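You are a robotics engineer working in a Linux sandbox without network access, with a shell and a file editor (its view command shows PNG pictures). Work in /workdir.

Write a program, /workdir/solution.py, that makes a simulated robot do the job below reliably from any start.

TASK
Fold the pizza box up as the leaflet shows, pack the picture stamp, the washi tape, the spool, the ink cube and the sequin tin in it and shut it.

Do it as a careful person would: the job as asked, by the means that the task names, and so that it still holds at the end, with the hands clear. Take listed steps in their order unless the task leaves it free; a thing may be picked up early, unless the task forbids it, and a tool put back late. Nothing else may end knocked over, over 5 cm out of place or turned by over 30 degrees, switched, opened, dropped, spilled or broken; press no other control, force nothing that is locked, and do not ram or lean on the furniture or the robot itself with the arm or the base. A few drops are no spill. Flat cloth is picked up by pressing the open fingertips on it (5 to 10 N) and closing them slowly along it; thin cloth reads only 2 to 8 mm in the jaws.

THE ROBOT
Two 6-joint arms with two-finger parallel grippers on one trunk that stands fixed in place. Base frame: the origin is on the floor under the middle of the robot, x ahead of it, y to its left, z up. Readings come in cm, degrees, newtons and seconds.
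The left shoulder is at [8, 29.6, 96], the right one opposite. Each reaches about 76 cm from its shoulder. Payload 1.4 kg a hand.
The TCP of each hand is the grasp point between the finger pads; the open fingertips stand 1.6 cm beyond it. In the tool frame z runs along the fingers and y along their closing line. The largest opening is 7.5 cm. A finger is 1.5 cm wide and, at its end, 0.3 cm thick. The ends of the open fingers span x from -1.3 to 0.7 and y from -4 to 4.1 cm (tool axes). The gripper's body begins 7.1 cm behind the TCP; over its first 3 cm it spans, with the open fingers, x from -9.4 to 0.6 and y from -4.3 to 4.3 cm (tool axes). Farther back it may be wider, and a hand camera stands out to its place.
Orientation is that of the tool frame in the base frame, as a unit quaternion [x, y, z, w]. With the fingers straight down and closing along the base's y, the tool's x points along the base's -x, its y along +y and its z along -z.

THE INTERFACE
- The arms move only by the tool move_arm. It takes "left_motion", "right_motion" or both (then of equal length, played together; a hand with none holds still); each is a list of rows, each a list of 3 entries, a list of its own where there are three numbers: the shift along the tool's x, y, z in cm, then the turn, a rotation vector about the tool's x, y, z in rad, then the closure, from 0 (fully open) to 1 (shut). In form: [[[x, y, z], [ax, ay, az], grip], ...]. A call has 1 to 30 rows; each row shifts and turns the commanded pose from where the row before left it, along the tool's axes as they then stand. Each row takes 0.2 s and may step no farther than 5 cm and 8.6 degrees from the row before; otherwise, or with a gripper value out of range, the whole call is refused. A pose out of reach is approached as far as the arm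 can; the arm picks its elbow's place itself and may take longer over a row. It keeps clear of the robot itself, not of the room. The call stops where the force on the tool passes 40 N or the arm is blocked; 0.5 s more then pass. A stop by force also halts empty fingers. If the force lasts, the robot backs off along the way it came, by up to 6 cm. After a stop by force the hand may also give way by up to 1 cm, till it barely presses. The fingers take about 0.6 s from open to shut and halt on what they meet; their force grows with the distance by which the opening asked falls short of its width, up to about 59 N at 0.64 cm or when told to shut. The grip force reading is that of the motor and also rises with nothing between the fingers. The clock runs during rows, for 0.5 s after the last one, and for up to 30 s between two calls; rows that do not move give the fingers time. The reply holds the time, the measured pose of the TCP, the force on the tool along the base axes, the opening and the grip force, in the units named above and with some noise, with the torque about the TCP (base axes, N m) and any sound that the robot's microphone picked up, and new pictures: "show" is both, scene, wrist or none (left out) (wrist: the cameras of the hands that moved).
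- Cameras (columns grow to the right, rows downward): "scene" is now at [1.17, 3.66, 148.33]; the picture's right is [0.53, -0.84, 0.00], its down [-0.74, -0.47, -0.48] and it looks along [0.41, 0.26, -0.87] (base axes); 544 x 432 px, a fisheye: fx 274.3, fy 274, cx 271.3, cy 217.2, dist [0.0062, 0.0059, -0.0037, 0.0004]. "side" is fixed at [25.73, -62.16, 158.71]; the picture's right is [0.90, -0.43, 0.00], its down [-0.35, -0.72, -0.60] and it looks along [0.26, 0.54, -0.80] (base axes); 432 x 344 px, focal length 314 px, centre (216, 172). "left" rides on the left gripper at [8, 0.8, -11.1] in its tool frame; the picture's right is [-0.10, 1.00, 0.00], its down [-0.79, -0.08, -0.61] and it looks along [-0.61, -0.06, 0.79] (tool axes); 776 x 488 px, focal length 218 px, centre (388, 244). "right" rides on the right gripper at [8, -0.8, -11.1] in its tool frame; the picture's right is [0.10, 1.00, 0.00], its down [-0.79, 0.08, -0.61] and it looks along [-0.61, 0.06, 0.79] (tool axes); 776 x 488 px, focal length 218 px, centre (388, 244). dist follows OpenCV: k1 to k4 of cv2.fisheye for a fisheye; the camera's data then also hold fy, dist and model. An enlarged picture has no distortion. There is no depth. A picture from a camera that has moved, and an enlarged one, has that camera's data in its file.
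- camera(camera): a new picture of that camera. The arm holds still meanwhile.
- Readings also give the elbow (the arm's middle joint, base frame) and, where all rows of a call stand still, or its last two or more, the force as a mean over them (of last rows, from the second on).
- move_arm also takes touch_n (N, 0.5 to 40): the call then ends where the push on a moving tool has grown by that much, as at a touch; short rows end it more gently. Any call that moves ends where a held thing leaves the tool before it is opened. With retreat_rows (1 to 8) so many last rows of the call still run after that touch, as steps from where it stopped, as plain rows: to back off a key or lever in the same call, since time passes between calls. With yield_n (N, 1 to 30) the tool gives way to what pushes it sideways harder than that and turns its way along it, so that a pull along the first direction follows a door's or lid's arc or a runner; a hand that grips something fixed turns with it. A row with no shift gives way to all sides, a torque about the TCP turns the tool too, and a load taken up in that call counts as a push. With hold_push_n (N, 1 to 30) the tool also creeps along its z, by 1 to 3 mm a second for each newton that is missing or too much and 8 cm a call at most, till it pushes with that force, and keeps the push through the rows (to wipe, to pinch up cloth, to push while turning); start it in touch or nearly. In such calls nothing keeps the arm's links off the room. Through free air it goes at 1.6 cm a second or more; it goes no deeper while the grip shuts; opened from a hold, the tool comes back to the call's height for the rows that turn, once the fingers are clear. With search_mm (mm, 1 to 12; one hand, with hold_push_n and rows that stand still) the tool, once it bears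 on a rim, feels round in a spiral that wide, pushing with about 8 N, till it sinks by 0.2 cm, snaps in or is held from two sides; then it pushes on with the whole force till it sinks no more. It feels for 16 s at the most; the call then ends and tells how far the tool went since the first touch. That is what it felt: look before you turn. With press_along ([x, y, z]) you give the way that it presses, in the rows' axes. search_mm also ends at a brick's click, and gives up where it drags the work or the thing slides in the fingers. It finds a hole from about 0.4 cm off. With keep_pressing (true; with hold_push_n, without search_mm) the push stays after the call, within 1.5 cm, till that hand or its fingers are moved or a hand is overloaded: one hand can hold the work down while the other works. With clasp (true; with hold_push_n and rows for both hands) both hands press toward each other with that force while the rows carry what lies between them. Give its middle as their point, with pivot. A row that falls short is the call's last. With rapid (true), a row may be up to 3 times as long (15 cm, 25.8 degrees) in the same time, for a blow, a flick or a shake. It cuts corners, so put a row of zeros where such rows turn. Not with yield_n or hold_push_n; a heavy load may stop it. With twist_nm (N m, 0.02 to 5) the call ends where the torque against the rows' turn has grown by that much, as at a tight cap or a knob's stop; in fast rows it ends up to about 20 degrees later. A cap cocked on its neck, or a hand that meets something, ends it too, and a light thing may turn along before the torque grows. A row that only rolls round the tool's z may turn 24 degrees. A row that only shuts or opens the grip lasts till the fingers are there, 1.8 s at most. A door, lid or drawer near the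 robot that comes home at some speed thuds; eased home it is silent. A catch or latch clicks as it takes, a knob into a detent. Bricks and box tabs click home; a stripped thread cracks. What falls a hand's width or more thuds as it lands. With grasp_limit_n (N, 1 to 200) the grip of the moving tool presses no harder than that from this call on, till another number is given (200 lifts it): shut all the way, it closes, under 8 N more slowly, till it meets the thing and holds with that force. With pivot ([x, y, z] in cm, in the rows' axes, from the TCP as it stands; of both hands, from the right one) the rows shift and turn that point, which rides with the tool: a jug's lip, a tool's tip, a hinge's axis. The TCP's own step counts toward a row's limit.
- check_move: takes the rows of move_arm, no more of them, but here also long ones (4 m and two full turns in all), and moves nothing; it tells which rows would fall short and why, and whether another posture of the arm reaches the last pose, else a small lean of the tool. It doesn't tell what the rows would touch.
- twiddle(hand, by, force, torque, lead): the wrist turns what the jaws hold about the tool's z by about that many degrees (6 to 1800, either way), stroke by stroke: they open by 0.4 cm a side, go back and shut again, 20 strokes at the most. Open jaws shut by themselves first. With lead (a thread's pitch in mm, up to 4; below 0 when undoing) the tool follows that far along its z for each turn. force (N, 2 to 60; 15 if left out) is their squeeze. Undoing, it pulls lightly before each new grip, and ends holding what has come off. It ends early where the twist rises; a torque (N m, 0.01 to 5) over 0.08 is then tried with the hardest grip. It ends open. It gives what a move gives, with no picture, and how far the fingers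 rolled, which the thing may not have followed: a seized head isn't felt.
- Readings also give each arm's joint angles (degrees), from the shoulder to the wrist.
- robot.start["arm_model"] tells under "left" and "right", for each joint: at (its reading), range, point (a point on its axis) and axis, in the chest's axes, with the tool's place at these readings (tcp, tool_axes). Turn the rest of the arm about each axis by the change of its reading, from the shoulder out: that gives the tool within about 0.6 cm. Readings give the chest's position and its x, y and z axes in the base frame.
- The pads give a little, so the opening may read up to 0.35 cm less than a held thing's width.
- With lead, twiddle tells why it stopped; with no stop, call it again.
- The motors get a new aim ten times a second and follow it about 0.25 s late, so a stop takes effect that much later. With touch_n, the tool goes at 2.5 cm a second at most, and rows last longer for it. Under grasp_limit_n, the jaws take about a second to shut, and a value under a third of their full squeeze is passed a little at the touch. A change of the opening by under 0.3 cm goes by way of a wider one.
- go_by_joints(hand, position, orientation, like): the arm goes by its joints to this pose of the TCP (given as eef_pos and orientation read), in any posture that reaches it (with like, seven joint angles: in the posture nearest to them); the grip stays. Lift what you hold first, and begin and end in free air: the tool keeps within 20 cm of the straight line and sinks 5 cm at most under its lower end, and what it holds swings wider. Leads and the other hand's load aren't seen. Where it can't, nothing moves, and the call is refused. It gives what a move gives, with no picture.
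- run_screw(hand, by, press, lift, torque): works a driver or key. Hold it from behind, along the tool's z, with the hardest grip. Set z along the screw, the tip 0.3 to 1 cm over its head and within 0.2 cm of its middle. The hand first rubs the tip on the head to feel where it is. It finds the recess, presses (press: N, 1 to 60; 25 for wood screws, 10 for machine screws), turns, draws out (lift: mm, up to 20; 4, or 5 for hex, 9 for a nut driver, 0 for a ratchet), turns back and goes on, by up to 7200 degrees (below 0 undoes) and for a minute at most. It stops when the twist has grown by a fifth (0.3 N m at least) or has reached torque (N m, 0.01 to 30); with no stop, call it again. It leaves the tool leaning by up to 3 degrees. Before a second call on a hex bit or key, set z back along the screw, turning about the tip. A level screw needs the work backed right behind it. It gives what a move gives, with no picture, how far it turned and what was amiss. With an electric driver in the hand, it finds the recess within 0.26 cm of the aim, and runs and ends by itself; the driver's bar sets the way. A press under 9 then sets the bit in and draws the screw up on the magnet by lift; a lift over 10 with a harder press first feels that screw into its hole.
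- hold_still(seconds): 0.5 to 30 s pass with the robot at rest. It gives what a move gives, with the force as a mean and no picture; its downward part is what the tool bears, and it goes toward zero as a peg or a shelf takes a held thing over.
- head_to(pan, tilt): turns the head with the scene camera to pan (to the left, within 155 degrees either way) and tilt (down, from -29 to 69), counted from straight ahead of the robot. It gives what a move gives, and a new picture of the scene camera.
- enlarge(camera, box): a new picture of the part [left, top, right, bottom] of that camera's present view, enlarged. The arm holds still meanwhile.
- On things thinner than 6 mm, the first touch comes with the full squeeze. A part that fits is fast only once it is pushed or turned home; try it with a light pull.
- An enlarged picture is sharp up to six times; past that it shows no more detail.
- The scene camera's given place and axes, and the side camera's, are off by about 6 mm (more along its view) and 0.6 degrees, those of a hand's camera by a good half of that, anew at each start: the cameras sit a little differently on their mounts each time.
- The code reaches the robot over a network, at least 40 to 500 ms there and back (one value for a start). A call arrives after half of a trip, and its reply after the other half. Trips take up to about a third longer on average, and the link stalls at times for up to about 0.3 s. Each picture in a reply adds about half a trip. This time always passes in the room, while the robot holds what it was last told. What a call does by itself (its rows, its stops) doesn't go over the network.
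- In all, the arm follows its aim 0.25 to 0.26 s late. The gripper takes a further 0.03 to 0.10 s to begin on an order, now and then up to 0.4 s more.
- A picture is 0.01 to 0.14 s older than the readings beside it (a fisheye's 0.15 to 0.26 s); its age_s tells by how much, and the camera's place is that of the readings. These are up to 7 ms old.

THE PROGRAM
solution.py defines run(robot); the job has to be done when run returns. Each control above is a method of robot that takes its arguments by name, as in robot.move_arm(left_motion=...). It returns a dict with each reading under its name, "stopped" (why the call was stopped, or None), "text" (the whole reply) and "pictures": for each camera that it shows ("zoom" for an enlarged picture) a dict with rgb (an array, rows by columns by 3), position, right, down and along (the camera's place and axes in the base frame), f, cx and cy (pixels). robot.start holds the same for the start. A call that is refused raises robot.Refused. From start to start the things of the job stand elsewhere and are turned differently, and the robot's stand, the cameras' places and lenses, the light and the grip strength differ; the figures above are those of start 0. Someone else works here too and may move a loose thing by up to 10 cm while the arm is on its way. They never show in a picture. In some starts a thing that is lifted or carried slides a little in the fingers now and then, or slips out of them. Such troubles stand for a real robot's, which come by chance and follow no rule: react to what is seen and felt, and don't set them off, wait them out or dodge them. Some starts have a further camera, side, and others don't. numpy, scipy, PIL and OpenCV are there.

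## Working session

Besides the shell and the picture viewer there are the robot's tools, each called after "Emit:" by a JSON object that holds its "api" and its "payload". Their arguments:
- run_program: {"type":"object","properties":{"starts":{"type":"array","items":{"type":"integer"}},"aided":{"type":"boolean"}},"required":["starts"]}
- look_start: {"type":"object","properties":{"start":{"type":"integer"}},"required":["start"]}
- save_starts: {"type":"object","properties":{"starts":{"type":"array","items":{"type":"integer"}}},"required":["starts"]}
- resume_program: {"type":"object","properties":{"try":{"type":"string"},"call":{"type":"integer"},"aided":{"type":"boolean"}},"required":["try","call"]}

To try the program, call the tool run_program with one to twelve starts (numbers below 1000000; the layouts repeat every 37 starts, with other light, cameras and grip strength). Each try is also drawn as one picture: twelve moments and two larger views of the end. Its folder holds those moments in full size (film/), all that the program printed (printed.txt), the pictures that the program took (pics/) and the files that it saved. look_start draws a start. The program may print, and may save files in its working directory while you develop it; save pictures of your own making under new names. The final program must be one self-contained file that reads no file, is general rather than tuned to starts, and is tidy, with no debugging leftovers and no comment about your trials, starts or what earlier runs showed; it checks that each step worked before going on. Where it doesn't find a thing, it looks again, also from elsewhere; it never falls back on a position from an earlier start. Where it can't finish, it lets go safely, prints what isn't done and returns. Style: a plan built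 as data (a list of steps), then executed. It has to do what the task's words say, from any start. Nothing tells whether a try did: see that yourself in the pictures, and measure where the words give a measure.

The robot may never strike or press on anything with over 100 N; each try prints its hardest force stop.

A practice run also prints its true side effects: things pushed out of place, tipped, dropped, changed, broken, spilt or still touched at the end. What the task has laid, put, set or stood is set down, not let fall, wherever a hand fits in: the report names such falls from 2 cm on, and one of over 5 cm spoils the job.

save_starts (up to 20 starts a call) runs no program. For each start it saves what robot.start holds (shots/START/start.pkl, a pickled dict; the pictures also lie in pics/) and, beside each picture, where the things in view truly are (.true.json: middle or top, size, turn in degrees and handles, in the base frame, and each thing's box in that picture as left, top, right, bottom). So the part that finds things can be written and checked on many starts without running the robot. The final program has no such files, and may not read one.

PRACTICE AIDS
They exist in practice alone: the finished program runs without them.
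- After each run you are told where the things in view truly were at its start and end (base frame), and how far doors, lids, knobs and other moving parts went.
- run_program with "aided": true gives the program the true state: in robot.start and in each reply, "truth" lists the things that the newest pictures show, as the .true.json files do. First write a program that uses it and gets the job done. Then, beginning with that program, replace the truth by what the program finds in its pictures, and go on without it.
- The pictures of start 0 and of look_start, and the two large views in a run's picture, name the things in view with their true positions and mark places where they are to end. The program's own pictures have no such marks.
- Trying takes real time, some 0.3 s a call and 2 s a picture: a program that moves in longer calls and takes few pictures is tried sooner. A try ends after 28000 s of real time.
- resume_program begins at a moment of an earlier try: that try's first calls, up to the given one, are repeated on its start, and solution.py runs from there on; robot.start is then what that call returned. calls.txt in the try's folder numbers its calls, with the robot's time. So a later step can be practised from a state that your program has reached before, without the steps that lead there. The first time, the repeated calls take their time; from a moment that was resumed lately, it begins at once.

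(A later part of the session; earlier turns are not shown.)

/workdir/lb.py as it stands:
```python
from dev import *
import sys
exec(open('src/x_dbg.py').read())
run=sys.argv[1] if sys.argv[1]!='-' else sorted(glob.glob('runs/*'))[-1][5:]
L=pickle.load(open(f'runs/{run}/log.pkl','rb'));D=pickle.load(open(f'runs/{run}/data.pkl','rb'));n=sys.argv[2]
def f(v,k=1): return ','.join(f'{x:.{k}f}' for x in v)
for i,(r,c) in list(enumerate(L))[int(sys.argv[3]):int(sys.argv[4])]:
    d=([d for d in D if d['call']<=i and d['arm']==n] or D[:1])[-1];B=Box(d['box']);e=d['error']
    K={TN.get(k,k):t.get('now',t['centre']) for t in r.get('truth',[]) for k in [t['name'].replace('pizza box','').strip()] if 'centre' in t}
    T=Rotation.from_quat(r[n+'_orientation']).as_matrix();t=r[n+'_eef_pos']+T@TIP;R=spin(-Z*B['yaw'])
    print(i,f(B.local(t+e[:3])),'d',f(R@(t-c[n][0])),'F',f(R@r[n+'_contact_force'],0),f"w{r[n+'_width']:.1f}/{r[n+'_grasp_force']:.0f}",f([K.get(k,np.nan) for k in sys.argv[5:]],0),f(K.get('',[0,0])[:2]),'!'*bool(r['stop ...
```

```bash
cd /workdir && cat runs/085_start8/out.txt; python3 lb.py 085_start8 right 0 40 back lid flap top
```

```text
 L0 c472/1 t1026 r m0.9 x 40 y -19 yaw 187 front 90 top 93 inner 90 back 17 lid -4 flap 63 Rside 88 Rfear 94 Rbear 92 Rwing 94 Lside 90 Lfear 86 Lbear 93 Lwing 93 top 93!=82 inner 90!=98
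 L1 c478/6 t1046 l m1.0 x 38 y -3 back 52 lid 6 top 91!=80 inner 88!=99
 L2 c481/8 t1073 l m0.9 back 24 lid 28 flap 57 Lwing 90 top 91!=80 inner 88!=99 lid 28!=8
 L3 c483/9 t1085 l m0.8 top 91!=80 inner 88!=99 lid 26!=8
 L4 c486/11 t1092 r m0.9 top 92!=80 inner 89!=100 lid 26!=8
 L5 c492/16 t1111 l m0.9 x 37 y 7 back 62 lid 16 flap 60 Lside 94 top 92!=79 inner 89!=100
 L6 c495/18 t1136 l m1.0 back 31 lid 24 flap 57 Lbear 90 top 92!=78 inner 89!=100 lid 24!=9
TROUBLE the lid did not come right in 2 attempts
0 0.0,32.2,11.5 d 0.0,0.1,0.1 F 1,1,1 w0.1/0 nan,-1,63,82 39.4,-18.8 
1 0.1,24.3,10.4 d 0.1,14.4,-7.9 F -2,6,-1 w0.1/0 nan,7,63,82 39.2,-18.6 
2 0.0,10.0,18.2 d 0.0,0.1,-0.1 F -4,4,0 w0.1/0 nan,11,63,82 39.2,-18.5 
3 0.0,10.0,18.1 d 0.0,0.1,-0.1 F -2,2,0 w0.1/0 nan,8,63,80 39.3,-18.3 
4 -0.1,3.6,14.2 d -0.1,0.1,0.3 F 0,0,4 w0.1/1 nan,27,63,80 39.5,-18.1 
5 -0.1,3.5,14.2 d -0.1,0.1,0.3 F -0,0,2 w0.1/0 nan,10,63,80 37.6,-2.5 
6 -0.2,16.5,19.3 d 0.0,-0.1,0.1 F 4,-5,-1 w0.5/0 38,nan,63,80 37.6,-2.4 
7 -0.3,16.5,19.3 d 0.0,-0.1,0.1 F 1,-2,1 w0.5/0 nan,8,63,80 37.6,-2.4 
8 -0.3,16.5,19.3 d -0.0,-0.0,0.1 F 0,-2,-0 w0.5/0 nan,8,63,80 37.6,-2.4 
9 -0.3,16.5,19.3 d -0.0,-0.0,0.1 F 1,-2,0 w0.5/0 37,nan,63,80 37.7,-2.4 
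10 -0.0,9.7,21.0 d 0.0,-0.2,-0.2 F 3,-2,1 w0.0/21 nan,8,63,80 37.7,-2.4 
11 0.1,17.1,16.1 d 0.1,7.2,-2.1 F -3,2,-1 w0.0/20 nan,10,63,80 37.7,-2.4 
12 0.0,9.9,18.1 d 0.0,0.0,-0.0 F -3,2,1 w0.0/20 nan,14,63,80 37.7,-2.4 
13 0.1,9.9,18.1 d 0.1,0.0,-0.0 F -3,2,0 w0.0/20 nan,14,63,79 37.5,-1.9 
14 -0.0,3.2,13.9 d -0.0,-0.2,0.2 F -1,2,3 w0.0/20 nan,28,63,79 37.7,-1.8 
15 -0.0,3.2,13.9 d -0.0,-0.2,0.2 F 1,0,2 w0.0/20 64,12,63,79 36.5,7.8 
16 0.4,16.2,19.0 d 0.1,-0.1,0.1 F 0,-1,-0 w0.5/0 nan,9,62,78 36.5,7.7 
17 0.4,16.2,19.0 d 0.1,-0.1,0.1 F 2,-1,0 w0.5/0 nan,9,62,78 36.5,7.7 
```

```bash
cd /workdir; wc -l src/*.py e0.py e.py; cat simall.txt | tail -45
```

```text
    84 src/a_geom.py
   130 src/b_model.py
   169 src/c_fit.py
   222 src/d_arm.py
   241 src/e_reach.py
   442 src/f_fold.py
   126 src/g_find.py
   139 src/g_pack.py
   177 src/h_lid.py
   260 src/w_main.py
    23 src/x_dbg.py
    62 e0.py
     4 e.py
  2079 total
0 cpu 30 clock 952 bad 0 ||rcrc|rc|||rc||||
1 cpu 35 clock 943 bad 0 rc|||||rc|rc||rc||
2 cpu 28 clock 896 bad 0 ||||||||||
3 cpu 29 clock 928 bad 0 ||rc||lc||||||
4 cpu 31 clock 942 bad 0 ||rc|||rc|||||
5 cpu 38 clock 998 bad 1 rc||rcrcrc||rc|rc|||||
6 cpu 39 clock 946 bad 2 rc||rc||rc||||||
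7 cpu 43 clock 927 bad 1 lc||rc||||||||
8 cpu 36 clock 920 bad 0 ||lc|||lc|||||
9 cpu 35 clock 952 bad 1 ||rcrc|rc|||||rc||
10 cpu 43 clock 1003 bad 2 rc||rc||rc|rc|||rc||
11 cpu 42 clock 933 bad 0 ||rc|lc||rc|||||
12 cpu 40 clock 951 bad 1 lc||lc|lc||lc|||||
13 cpu 32 clock 983 bad 0 ||rcrc||rc||||rc||
14 cpu 28 clock 905 bad 1 ||lc||||||||
15 cpu 32 clock 930 bad 0 rc||rc||||||||
```

```bash
cd /workdir; cat src/h_lid.py; cat src/w_main.py
```

```text
# The lid.


def swung(box, swing):
    """The box with its lid swung up from the table by this angle, shared out as the two creases take it."""
    lid = np.interp(swing, (12, 50, 100, 190), (0, 10, 10, 100))
    return box.but({"back": swing - lid, "lid": lid})


def swing_of(box):
    return box["back"] + box["lid"]


class LiftLid(Task):
    """Lifts the lid and the back wall off the table by a wing, which pivots between the fingertips."""

    name = "back wall"
    HIGHEST = 54

    def done(self, job):
        return swing_of(job.box) > 8

    def grip(self, box, key, swing, z=0.0, width=0.0):
        hand, flip, pitch = key
        tip = swung(box, swing).point(7.69 if hand == "right" else -7.69, 25, 2.6, "lid")
        return tip + Z * z, Pinch(box, f"{hand} wing", 0, flip, pitch, 0).upright, width

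    def ways(self, box):
        ways, now = [], swing_of(box)
        for key in product(("right", "left"), (1, -1), (0, 12, 25, 35)):
            poses = [self.grip(box, key, now, 6, WIDEST), *(self.grip(box, key, s) for s in (now, 30, self.HIGHEST))]
            if not clashes(raised_edges(swung(box, self.HIGHEST), f"{key[0]} wing"), poses[-1]):
                ways.append(Way(key, poses, 0.1 * key[2]))
        return steadied(ways, clamps(box, (0, 22, 36)))

    def attempt(self, job, arm, key):
        box, body, now, rest = job.box, job.body, swing_of(job.box), 20
        body.move(arm, self.grip(box, key, now, 4, 3), self.grip(box, key, now, 0, 3), grasp_limit_n=200)
        body.move(arm, *[self.grip(box, key, now)] * 8, grasp_limit_n=9)
        body.move(arm, *(self.grip(box, key, swing) for swing in np.linspace(now, self.HIGHEST, 7)), pace=0.8)
        body.wait(8)
        body.move(arm, *(self.grip(box, key, swing) for swing in np.linspace(self.HIGHEST, rest, 6)), pace=1)
        body.move(arm, *[self.grip(box, key, rest, 0, 2.5)] * 4, self.grip(box, key, rest, 6, 2.5))
        job.expect({"back": rest - 4, "lid": 0})


class ShutLid(Task):
    """Slips the fingers under the lid's end and swings it over, while the other hand holds the front wall.

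    Then one finger keeps the lid down and the other backs the box, and the hand at the front tucks the flap in.
    """

    name = "lid"
    AJAR = 154

    def done(self, job):
        return swing_of(job.box) > 168 and job.box["flap"] > 80

    @staticmethod
    def reaching(box, pinch):
        """The poses that bring the fingers behind the lid, wherever it rests."""
        if swing_of(box) > 55:
            x, z = pinch.place(box.point(0, 26.5, 0, "lid"))
            return [pinch.middle(x + gap, z + gap, -42, 0) for gap in (5, 2, 0.5)]
        x, z = pinch.place(box.point(0, 30.07, 0, "lid"))
        return [pinch.middle(*at, -42, 0) for at in ((x + 2.5, z + 6), (x + 2, max(0.3, z - 6)), (x - 1.5, max(0.3, z - 6)))]

    @staticmethod
    def behind(box, pinch, swing):
        """The pose that has pushed the lid this far. Late on it sinks straight down, so that the box does not slide."""
        if swing < 62:
            x, z = pinch.place(swung(box, swing).point(0, 30.07, 0, "lid"))
            return pinch.middle(x - 3.5 * cos(62) + 0.3, z - 3.5 * sin(62), -42, 0)
        radius = min(12.8, 5.5 / sin(max(swing - 90, 10)))
        return pinch.middle(*pinch.place(swung(box, swing).point(0, 13.78 + radius, -0.2, "lid")), -42, 0)

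    @staticmethod
    def backing(box, pinch, swing, gap=0.0):
        """The pose with one fingertip on the lid and the other behind the back wall."""
        x, z = pinch.place(swung(box, swing).point(0, 19.3, 0.2, "lid"))
        span = vec(CARD / 2 + gap - x, 3.6 - z)
        return pinch.inner(x, z, heading(span), np.linalg.norm(span))

    @staticmethod
    def tucking(box, pinch, swing, flap, gap=0.0):
        x, z = pinch.place(swung(box, swing).but({"flap": flap}).point(0, 32.7, -0.3 - gap, "flap"))
        return pinch.middle(x, z, -35, 0)

    @staticmethod
    def watching(pinch):
        return pinch.middle(7, 12, -35, WIDEST)

    def ways(self, box):
        def poses(pinch):
            return [*self.reaching(box, pinch)[:2], *(self.behind(box, pinch, swing) for swing in (60, 90, 120, 150)),
                    self.backing(box, pinch, 176)]

        rests = []
        for rest in clamps(box, (0, 22, 36)):
            if rest.key[:2] == ("front", 0):
                pinch = Pinch(box, *rest.key)
                rests.append(rest._replace(poses=[*rest.poses, self.watching(pinch), self.tucking(box, pinch, 171, 105)]))
        return steadied(pinch_ways(box, "back", (0,), poses, NAMES), rests, 5)

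    def attempt(self, job, arm, key):
        helper, rest = job.other(arm), job.resting[1]
        try:
            self.swing_over(job, arm, key, helper, rest)
            self.tuck(job, arm, Pinch(job.box, "back", *key), helper, Pinch(job.box, *rest))
        except Stopped:
            job.expect({"back": 20, "lid": 0}, 3, 6)
        tip, turn = arm.true(arm.tip, arm.turn)
        away = Pinch(job.box, "back", *key).out
        job.body.move(arm, *((tip + up * Z + out * away, turn, arm.width + 0.5) for up, out in ((1.5, 1), (5, 13))), pace=1)
        job.body.move(helper, self.watching(Pinch(job.box, *rest)), pace=1)
        job.expect({"back": 55, "lid": 55})
        job.expect({"back": 88, "lid": 90, "flap": 90})

    def swing_over(self, job, arm, key, helper, rest):
        def reached(swing):
            job.expect({"back": 90, "lid": swing - 90})
            if not job.look(helper, stay=True) or abs(swing_of(job.box) - swing) > 16:
                raise Stopped

        box, move = job.box, job.body.move
        back, front = Pinch(box, "back", *key), Pinch(box, *rest)
        swings = np.linspace(swing_of(box) + 5, max(90, swing_of(box)), 9)
        move(arm, *self.reaching(box, back)[1:], *(self.behind(box, back, swing) for swing in swings), pace=0.9)
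        job.resting = None
        move(helper, *(front.outer(0.15, *pose) for pose in ((3.2, 0, 1.3), (3.6, -4, 3.4), (4.1, -32, 3.4))), pace=0.4)
        move(arm, *(self.behind(box, back, swing) for swing in (105, 115, 124)), pace=0.9)
        move(helper, self.watching(front), pace=1.5)
        reached(118)
        back = Pinch(job.box, "back", *key)
        move(arm, *(self.behind(job.box, back, swing) for swing in (130, 140, self.AJAR - 3)),
             *(self.backing(job.box, back, self.AJAR, gap) for gap in (0.6, 0.6, 0.6, 0, 0, 0)), pace=0.6)
        reached(self.AJAR - 3)

    def tuck(self, job, arm, back, helper, front):
        box, body, swing = job.box, job.body, swing_of(job.box)
        lag = np.clip(self.AJAR - swing, -6, 10)
        clear = self.tucking(box, front, swing, box["flap"], 2)
        body.move(helper, (clear[0] + 6 * front.out, *clear[1:]), clear)
        body.move(helper, *(self.tucking(box, front, swing, flap) for flap in np.linspace(box["flap"], 112, 5)), pace=0.5)
        swings = np.linspace(swing, 171, 5)[1:]
        body.move_both({arm: [self.backing(box, back, s + lag) for s in swings],
                        helper: [self.tucking(box, front, s, 112) for s in swings]}, pace=0.4)
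        body.move(helper, self.tucking(box, front, 170, 112, 2), front.middle(1, 10, -35, 0), pace=1.5)
        body.move(arm, self.backing(box, back, 177 + lag), pace=0.3)
        body.move(helper, front.middle(-2.3, 9, -35, 0), *[front.middle(-2.3, 5, -35, 0)] * 8 * PAUSE, pace=0.7)

    def check(self, job, arm, way):
        job.look(job.other(arm))


class PressLid(Task):
    """Presses the lid down level with the front wall, and with it the wall's tabs to the bottom of their slots."""

    name = "lid"

    def __init__(self):
        self.pressed = False

    def done(self, job):
        return self.pressed and swing_of(job.box) > 177

    def ways(self, box):
        return pinch_ways(box, "front", (-3, 0, 3), lambda pinch: [pinch.outer(-0.55, z, 0, 4) for z in (12, 5)], NAMES)

    def attempt(self, job, arm, key):
        body, pinch = job.body, Pinch(job.box, "front", *key)
        body.move(arm, pinch.outer(-0.55, 8, 0, 2), pinch.outer(-0.55, 5.6, 0, 2), pace=1)
        body.bear_down(arm, [pinch.outer(-0.55, z, 0, 2) for z in np.arange(5.5, 4.3, -0.25)], -22 * Z)
        body.wait(12)
        body.move(arm, pinch.outer(-0.55, 6.5, 0, 2), pace=0.5)
        job.expect({"back": 88, "lid": 92})
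        self.pressed = True
# The job.

FINGERTIPS = [300, 165, 476, 275]
PARKED = {name: (vec(32, 42 * s, 97), hand_turn(20 * s, 20, 20 * s), WIDEST) for name, s in (("left", 1), ("right", -1))}


class Job:
    """What is known of the table, the box and the goods, and the work on them."""

    def __init__(self, robot):
        self.robot, self.body = robot, Body(robot)
        self.box = self.room = self.resting = None
        self.drift, self.spans = (2, 2, 4), {}
        self.parked = set()
        self.goods = {}

    def overview(self, pan=0):
        self.let_go()
        return self.robot.head_to(pan=pan, tilt=62)["pictures"]["scene"]

    def close_up(self, point):
        scene = self.overview()
        u, v = np.clip(project(scene, point), 85, np.array(scene["rgb"].shape[1::-1]) - 85).astype(int).tolist()
        return self.robot.enlarge(camera="scene", box=[u - 80, v - 80, u + 80, v + 80])["pictures"]["zoom"]

    def picture(self, arm):
        return shifted(arm.view(self.robot.camera(camera=arm.name)["pictures"][arm.name]), arm.tip, arm.error)

    def in_box(self, point):
        return abs(self.box.local(point)[:2]).max() < 8

    def ground(self, point):
        return TABLE + CARD if self.in_box(point) else BOARD_TOP if self.room.off_board(point) < 0.3 else TABLE

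    def survey(self):
        """Finds the blank and the table's edges from above, and then lets each hand find its own errors."""
        found = next(filter(None, (find_layout(self.overview(pan)) for pan in (0, -20, 20))), None)
        if not found:
            raise Trouble("the flat box or the goods board is not to be seen")
        self.box, self.room = found
        for arm in sorted(self.body.arms, key=lambda arm: np.linalg.norm(arm.pivots[0] - self.box.point(0, 4))):
            self.park(self.other(arm))
            for aside in (0, 25, -25, 50, -50):
                self.go(arm, arm.pointing(self.box.point(0, 4), aside))
                arm.mount = find_mount(arm, self.robot.enlarge(camera=arm.name, box=FINGERTIPS)["pictures"]["zoom"])
                if arm.mount is not None:
                    break
            else:
                raise Trouble(f"the {arm.name} camera does not show the fingertips")
            self.look(arm)

    def expect(self, changes, shift=1.0, swivel=2.5):
        """Notes what a move should have done. The next look seeks each crease between its old and its new angle."""
        for name, angle in changes.items():
            low, high = self.spans.get(name, (self.box[name] - 20, self.box[name] + 25))
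            self.spans[name] = (min(low, angle - 20), max(high, angle + 25))
        self.box = self.box.but(changes)
        self.drift = np.maximum(self.drift, (shift, shift, swivel))

    def glance(self, arm):
        """Fits the box to a new picture of a hand's camera: the box, the hand's error and how well they match."""
        pic = arm.view(self.robot.camera(camera=arm.name)["pictures"][arm.name])
        loose = {**dict(zip(("x", "y", "yaw"), self.drift)), **{name: 15 if name in self.spans else 1.5 for name in CREASES}}
        if arm.errors:
            error, doubt = (arm.error + np.median(arm.errors[-20:], 0)) / 2, (0.2, 0.2, 0.2, 0.7, 0.7, 0.35)
        else:
            error, doubt = arm.error, (0.7, 0.7, 0.6, 3, 3, 2)
        fit = Fit(Sight(pic, self.box, self.room), self.box, arm.tip, error, doubt, loose)
        found = fit.solve(self.spans)
        if found[2].get("all", 0) < 0.65:
            fit.roam(5, 15)
            found = max(found, fit.solve(self.spans), key=lambda option: option[2].get("all", 0) + 0.05 * (option is found))
        return found

    def look(self, arm, stay=False):
        """Measures the box with a hand's camera; from farther off and from other sides if it does not show well."""
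        back = None
        for aside in (None, 0, 45, -45):
            if aside is not None:
                back = back or (*arm.true(*arm.command[:2]), arm.command[2])
                self.park(self.other(arm))
                self.go(arm, (*arm.pointing(self.box.point(0, 2), aside)[:2], back[2]))
            box, error, match = self.glance(arm)
            if match.get("all", 0) > 0.55:
                break
            if stay:
                return False
        else:
            raise Trouble("the box does not look as it should")
        self.box, arm.error = box, error
        arm.errors.append(error)
        self.drift = (0.2, 0.2, 0.4)
        self.spans = {name: span for name, span in self.spans.items() if match.get(name, 0) < 0.5}
        if back:
            self.go(arm, back)
        return True

    def in_room(self, pose):
        """Where a pose given for a box at the origin lies now."""
        spins, tips = spread(place_of(self.box)[None], pose[0][None])
        return tips[0, 0], spins[0] @ pose[1], pose[2]

    def other(self, arm):
        return self.body.arms[arm is self.body.left]

    def go(self, arm, pose):
        """Brings an arm to a pose, over everything that stands on the table."""
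        self.unsteady(arm)
        self.parked.discard(arm)
        height = max(TABLE + 7, self.box.carry(MARK_AT, MARK_PANEL)[:, 2].max() + 2 if self.box else 0)
        tip, turn = arm.true(arm.tip, arm.turn)
        if np.linalg.norm((pose[0] - tip)[:2]) < 4 and np.linalg.norm(unspin(turn.T @ pose[1])) < 8:
            height = pose[0][2]
        if not (self.body.travel(arm, pose, height) or self.body.travel(arm, pose, height)):
            raise Trouble(f"the {arm.name} arm could not get to its place")

    def park(self, arm):
        if arm not in self.parked:
            self.go(arm, PARKED[arm.name])
            self.parked.add(arm)

    def steady(self, arm, rest):
        """Has an arm press the box to the table, or keep out of the way if there is no rest for it."""
        if rest is None:
            self.park(arm)
        elif not self.resting or self.resting[:2] != (arm, rest.key):
            worker = self.other(arm)
            if hand_gap([self.in_room(pose) for pose in rest.poses], (worker.tip, worker.turn, 0)) < 8:
                self.park(worker)
            self.go(arm, self.in_room(rest.poses[0]))
            self.look(arm)
            tip, turn, width = self.in_room(rest.poses[1])
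            if rest.key[0] == "press":
                self.body.move(arm, (tip + 0.7 * Z, turn, width), (tip + 0.15 * Z, turn, width), pace=1.5)
                self.body.hold_down(arm, 12)
            else:
                self.body.move(arm, self.in_room(rest.poses[0]), (tip, turn, width), *[(tip, turn, 0)] * 4, pace=1.5,
                               grasp_limit_n=200)
            self.resting = (arm, rest.key, (tip, turn, width))

    def unsteady(self, arm, height=4.3):
        """Takes an arm off the box, if it steadies it."""
        if self.resting and self.resting[0] is arm:
            _, key, (tip, turn, width) = self.resting
            self.resting = None
            if key[0] == "press":
                self.body.move(arm, (tip + 0.7 * Z, turn, width), pace=1)
            else:
                self.body.move(arm, *[(tip, turn, width)] * 3, (tip + height * Z, turn, width), pace=1)

    def let_go(self):
        for arm in self.body.arms:
            self.park(arm)

    def shift_box(self, arm, way, goal):
        self.park(self.other(arm))
        self.go(arm, self.in_room(way.poses[0]))
        self.look(arm)
        move, start = self.body.move, place_of(self.box)
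        over, on = map(self.in_room, way.poses)
        if way.key[0] == "press":
            step = (goal - start) * (1, 1, 0)
            goal = start + step
            pushed = [arm.pressing((on[0] + share * (step + 1.6 * unit(step)), *on[1:]), -Z * 11)
                      for share in (0, 0, 0.25, 0.5, 0.75, 1, 1)]
            move(arm, over, (on[0] + 0.5 * Z, *on[1:]))
            move(arm, *pushed, (on[0] + step + 0.5 * Z, *on[1:]), pace=1.0)
            self.box = placed(self.box, goal)
        else:
            move(arm, over, on, (*on[:2], 0), grasp_limit_n=200)
            path = []
            for share in np.linspace(0, 1, 7):
                self.box = placed(self.box, start + share * wrap(goal - start))
                path.append((*self.in_room(way.poses[1])[:2], 0))
            move(arm, *path, pace=1.5, swing=5)
            move(arm, *[self.in_room(way.poses[1])] * 2)
        move(arm, self.in_room(way.poses[0]))
        self.expect({}, 1.5, 4)

    def ready(self, tasks, later):
        """One of the tasks with an arm, a way and a rest for it, after moving the box if none can be reached."""
        arms = self.body.arms
        for moves_left in range(4, -1, -1):
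            origin, here = placed(self.box, (0, 0, 0)), place_of(self.box)
            wanted, needed = [task.ways(origin) for task in tasks], tasks[0].next_ways(origin)
            choices = ((task, self.room.choose(arms, ways, here, self.resting)) for task, ways in zip(tasks, wanted))
            choice = next(((task, *choice) for task, choice in choices if choice), None)
            if choice and (not needed or self.room.choose(arms, needed, here)):
                return choice
            coming = [task.ways(origin) for task in later]
            found = moves_left and (self.room.better_place(arms, self.box, wanted, needed, coming)
                                    or needed and not choice
                                    and self.room.better_place(arms, self.box, wanted, None, coming))
            if found:
                self.shift_box(*found)
            elif choice:
                return choice
            else:
                break
        raise Trouble(f"the {tasks[0].name} cannot be reached")

    def work(self, tasks, later):
        """Does the tasks of one step in whichever order suits, looking after every attempt."""
        tasks = list(tasks)
        while tasks:
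            task, arm, way, rest = self.ready(tasks, later)
            tasks.remove(task)
            task.approach(self, arm, way, rest)
            for _ in range(task.attempts):
                if task.done(self):
                    break
                before = arm, way.key, rest and rest.key
                _, arm, way, rest = self.ready([task], tasks or later)
                if (arm, way.key, rest and rest.key) != before or self.far_from(arm, way) or rest and not self.resting:
                    task.approach(self, arm, way, rest)
                stops = self.body.stops
                task.attempt(self, arm, way.key)
                if self.body.stops > stops:
                    self.unsteady(self.other(arm))
                task.check(self, arm, way)
            if not task.done(self):
                raise Trouble(f"the {task.name} did not come right in {task.attempts} attempts")

    def far_from(self, arm, way):
        return np.linalg.norm(self.in_room(way.poses[0])[0] - arm.tip) > 4


def make_plan():
    """The steps in the leaflet's order: what each is called, and its tasks."""
    return [
        ("stand the sides up", [Fold(f"{hand} side", 5.13, 62, 140) for hand in ("right", "left")]),
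        ("crease the sides", [PressSide(f"{hand} side") for hand in ("right", "left")]),
        ("turn the ears in", [TurnEar(f"{hand} {end} ear", *angles)
                              for end, *angles in (("back", 85, 163), ("front", 82, 157)) for hand in ("right", "left")]),
        ("raise the front wall", [RaiseFront()]),
        ("roll the inner wall into its slots", [RollIn()]),
        ("stand the wings and the flap up", [Fold("right wing", 4.28, 87, 163, (-2, 0, 2)),
                                             Fold("left wing", 4.28, 87, 163, (-2, 0, 2)),
                                             Fold("flap", 4.18, 47, 90, (-3, 0, 3), 3)]),
        ("pack the goods", [Pack(good) for good in GOODS]),
        ("raise the back wall", [LiftLid()]),
        ("shut the lid", [ShutLid()]),
        ("press the lid home", [PressLid()]),
    ]


def run(robot):
    job, plan = Job(robot), make_plan()
    finished = 0
    try:
        job.survey()
        for task in (task for _, tasks in plan for task in tasks):
            task.prepare(job)
        for title, tasks in plan:
            job.work(tasks, [task for _, later in plan[finished + 1:finished + 2] for task in later])
            finished += 1
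            print("done:", title)
    except (Trouble, robot.Refused) as trouble:
        print(f"stopped, as {trouble}; not done:", ", ".join(title for title, _ in plan[finished:]))
    job.let_go()
```

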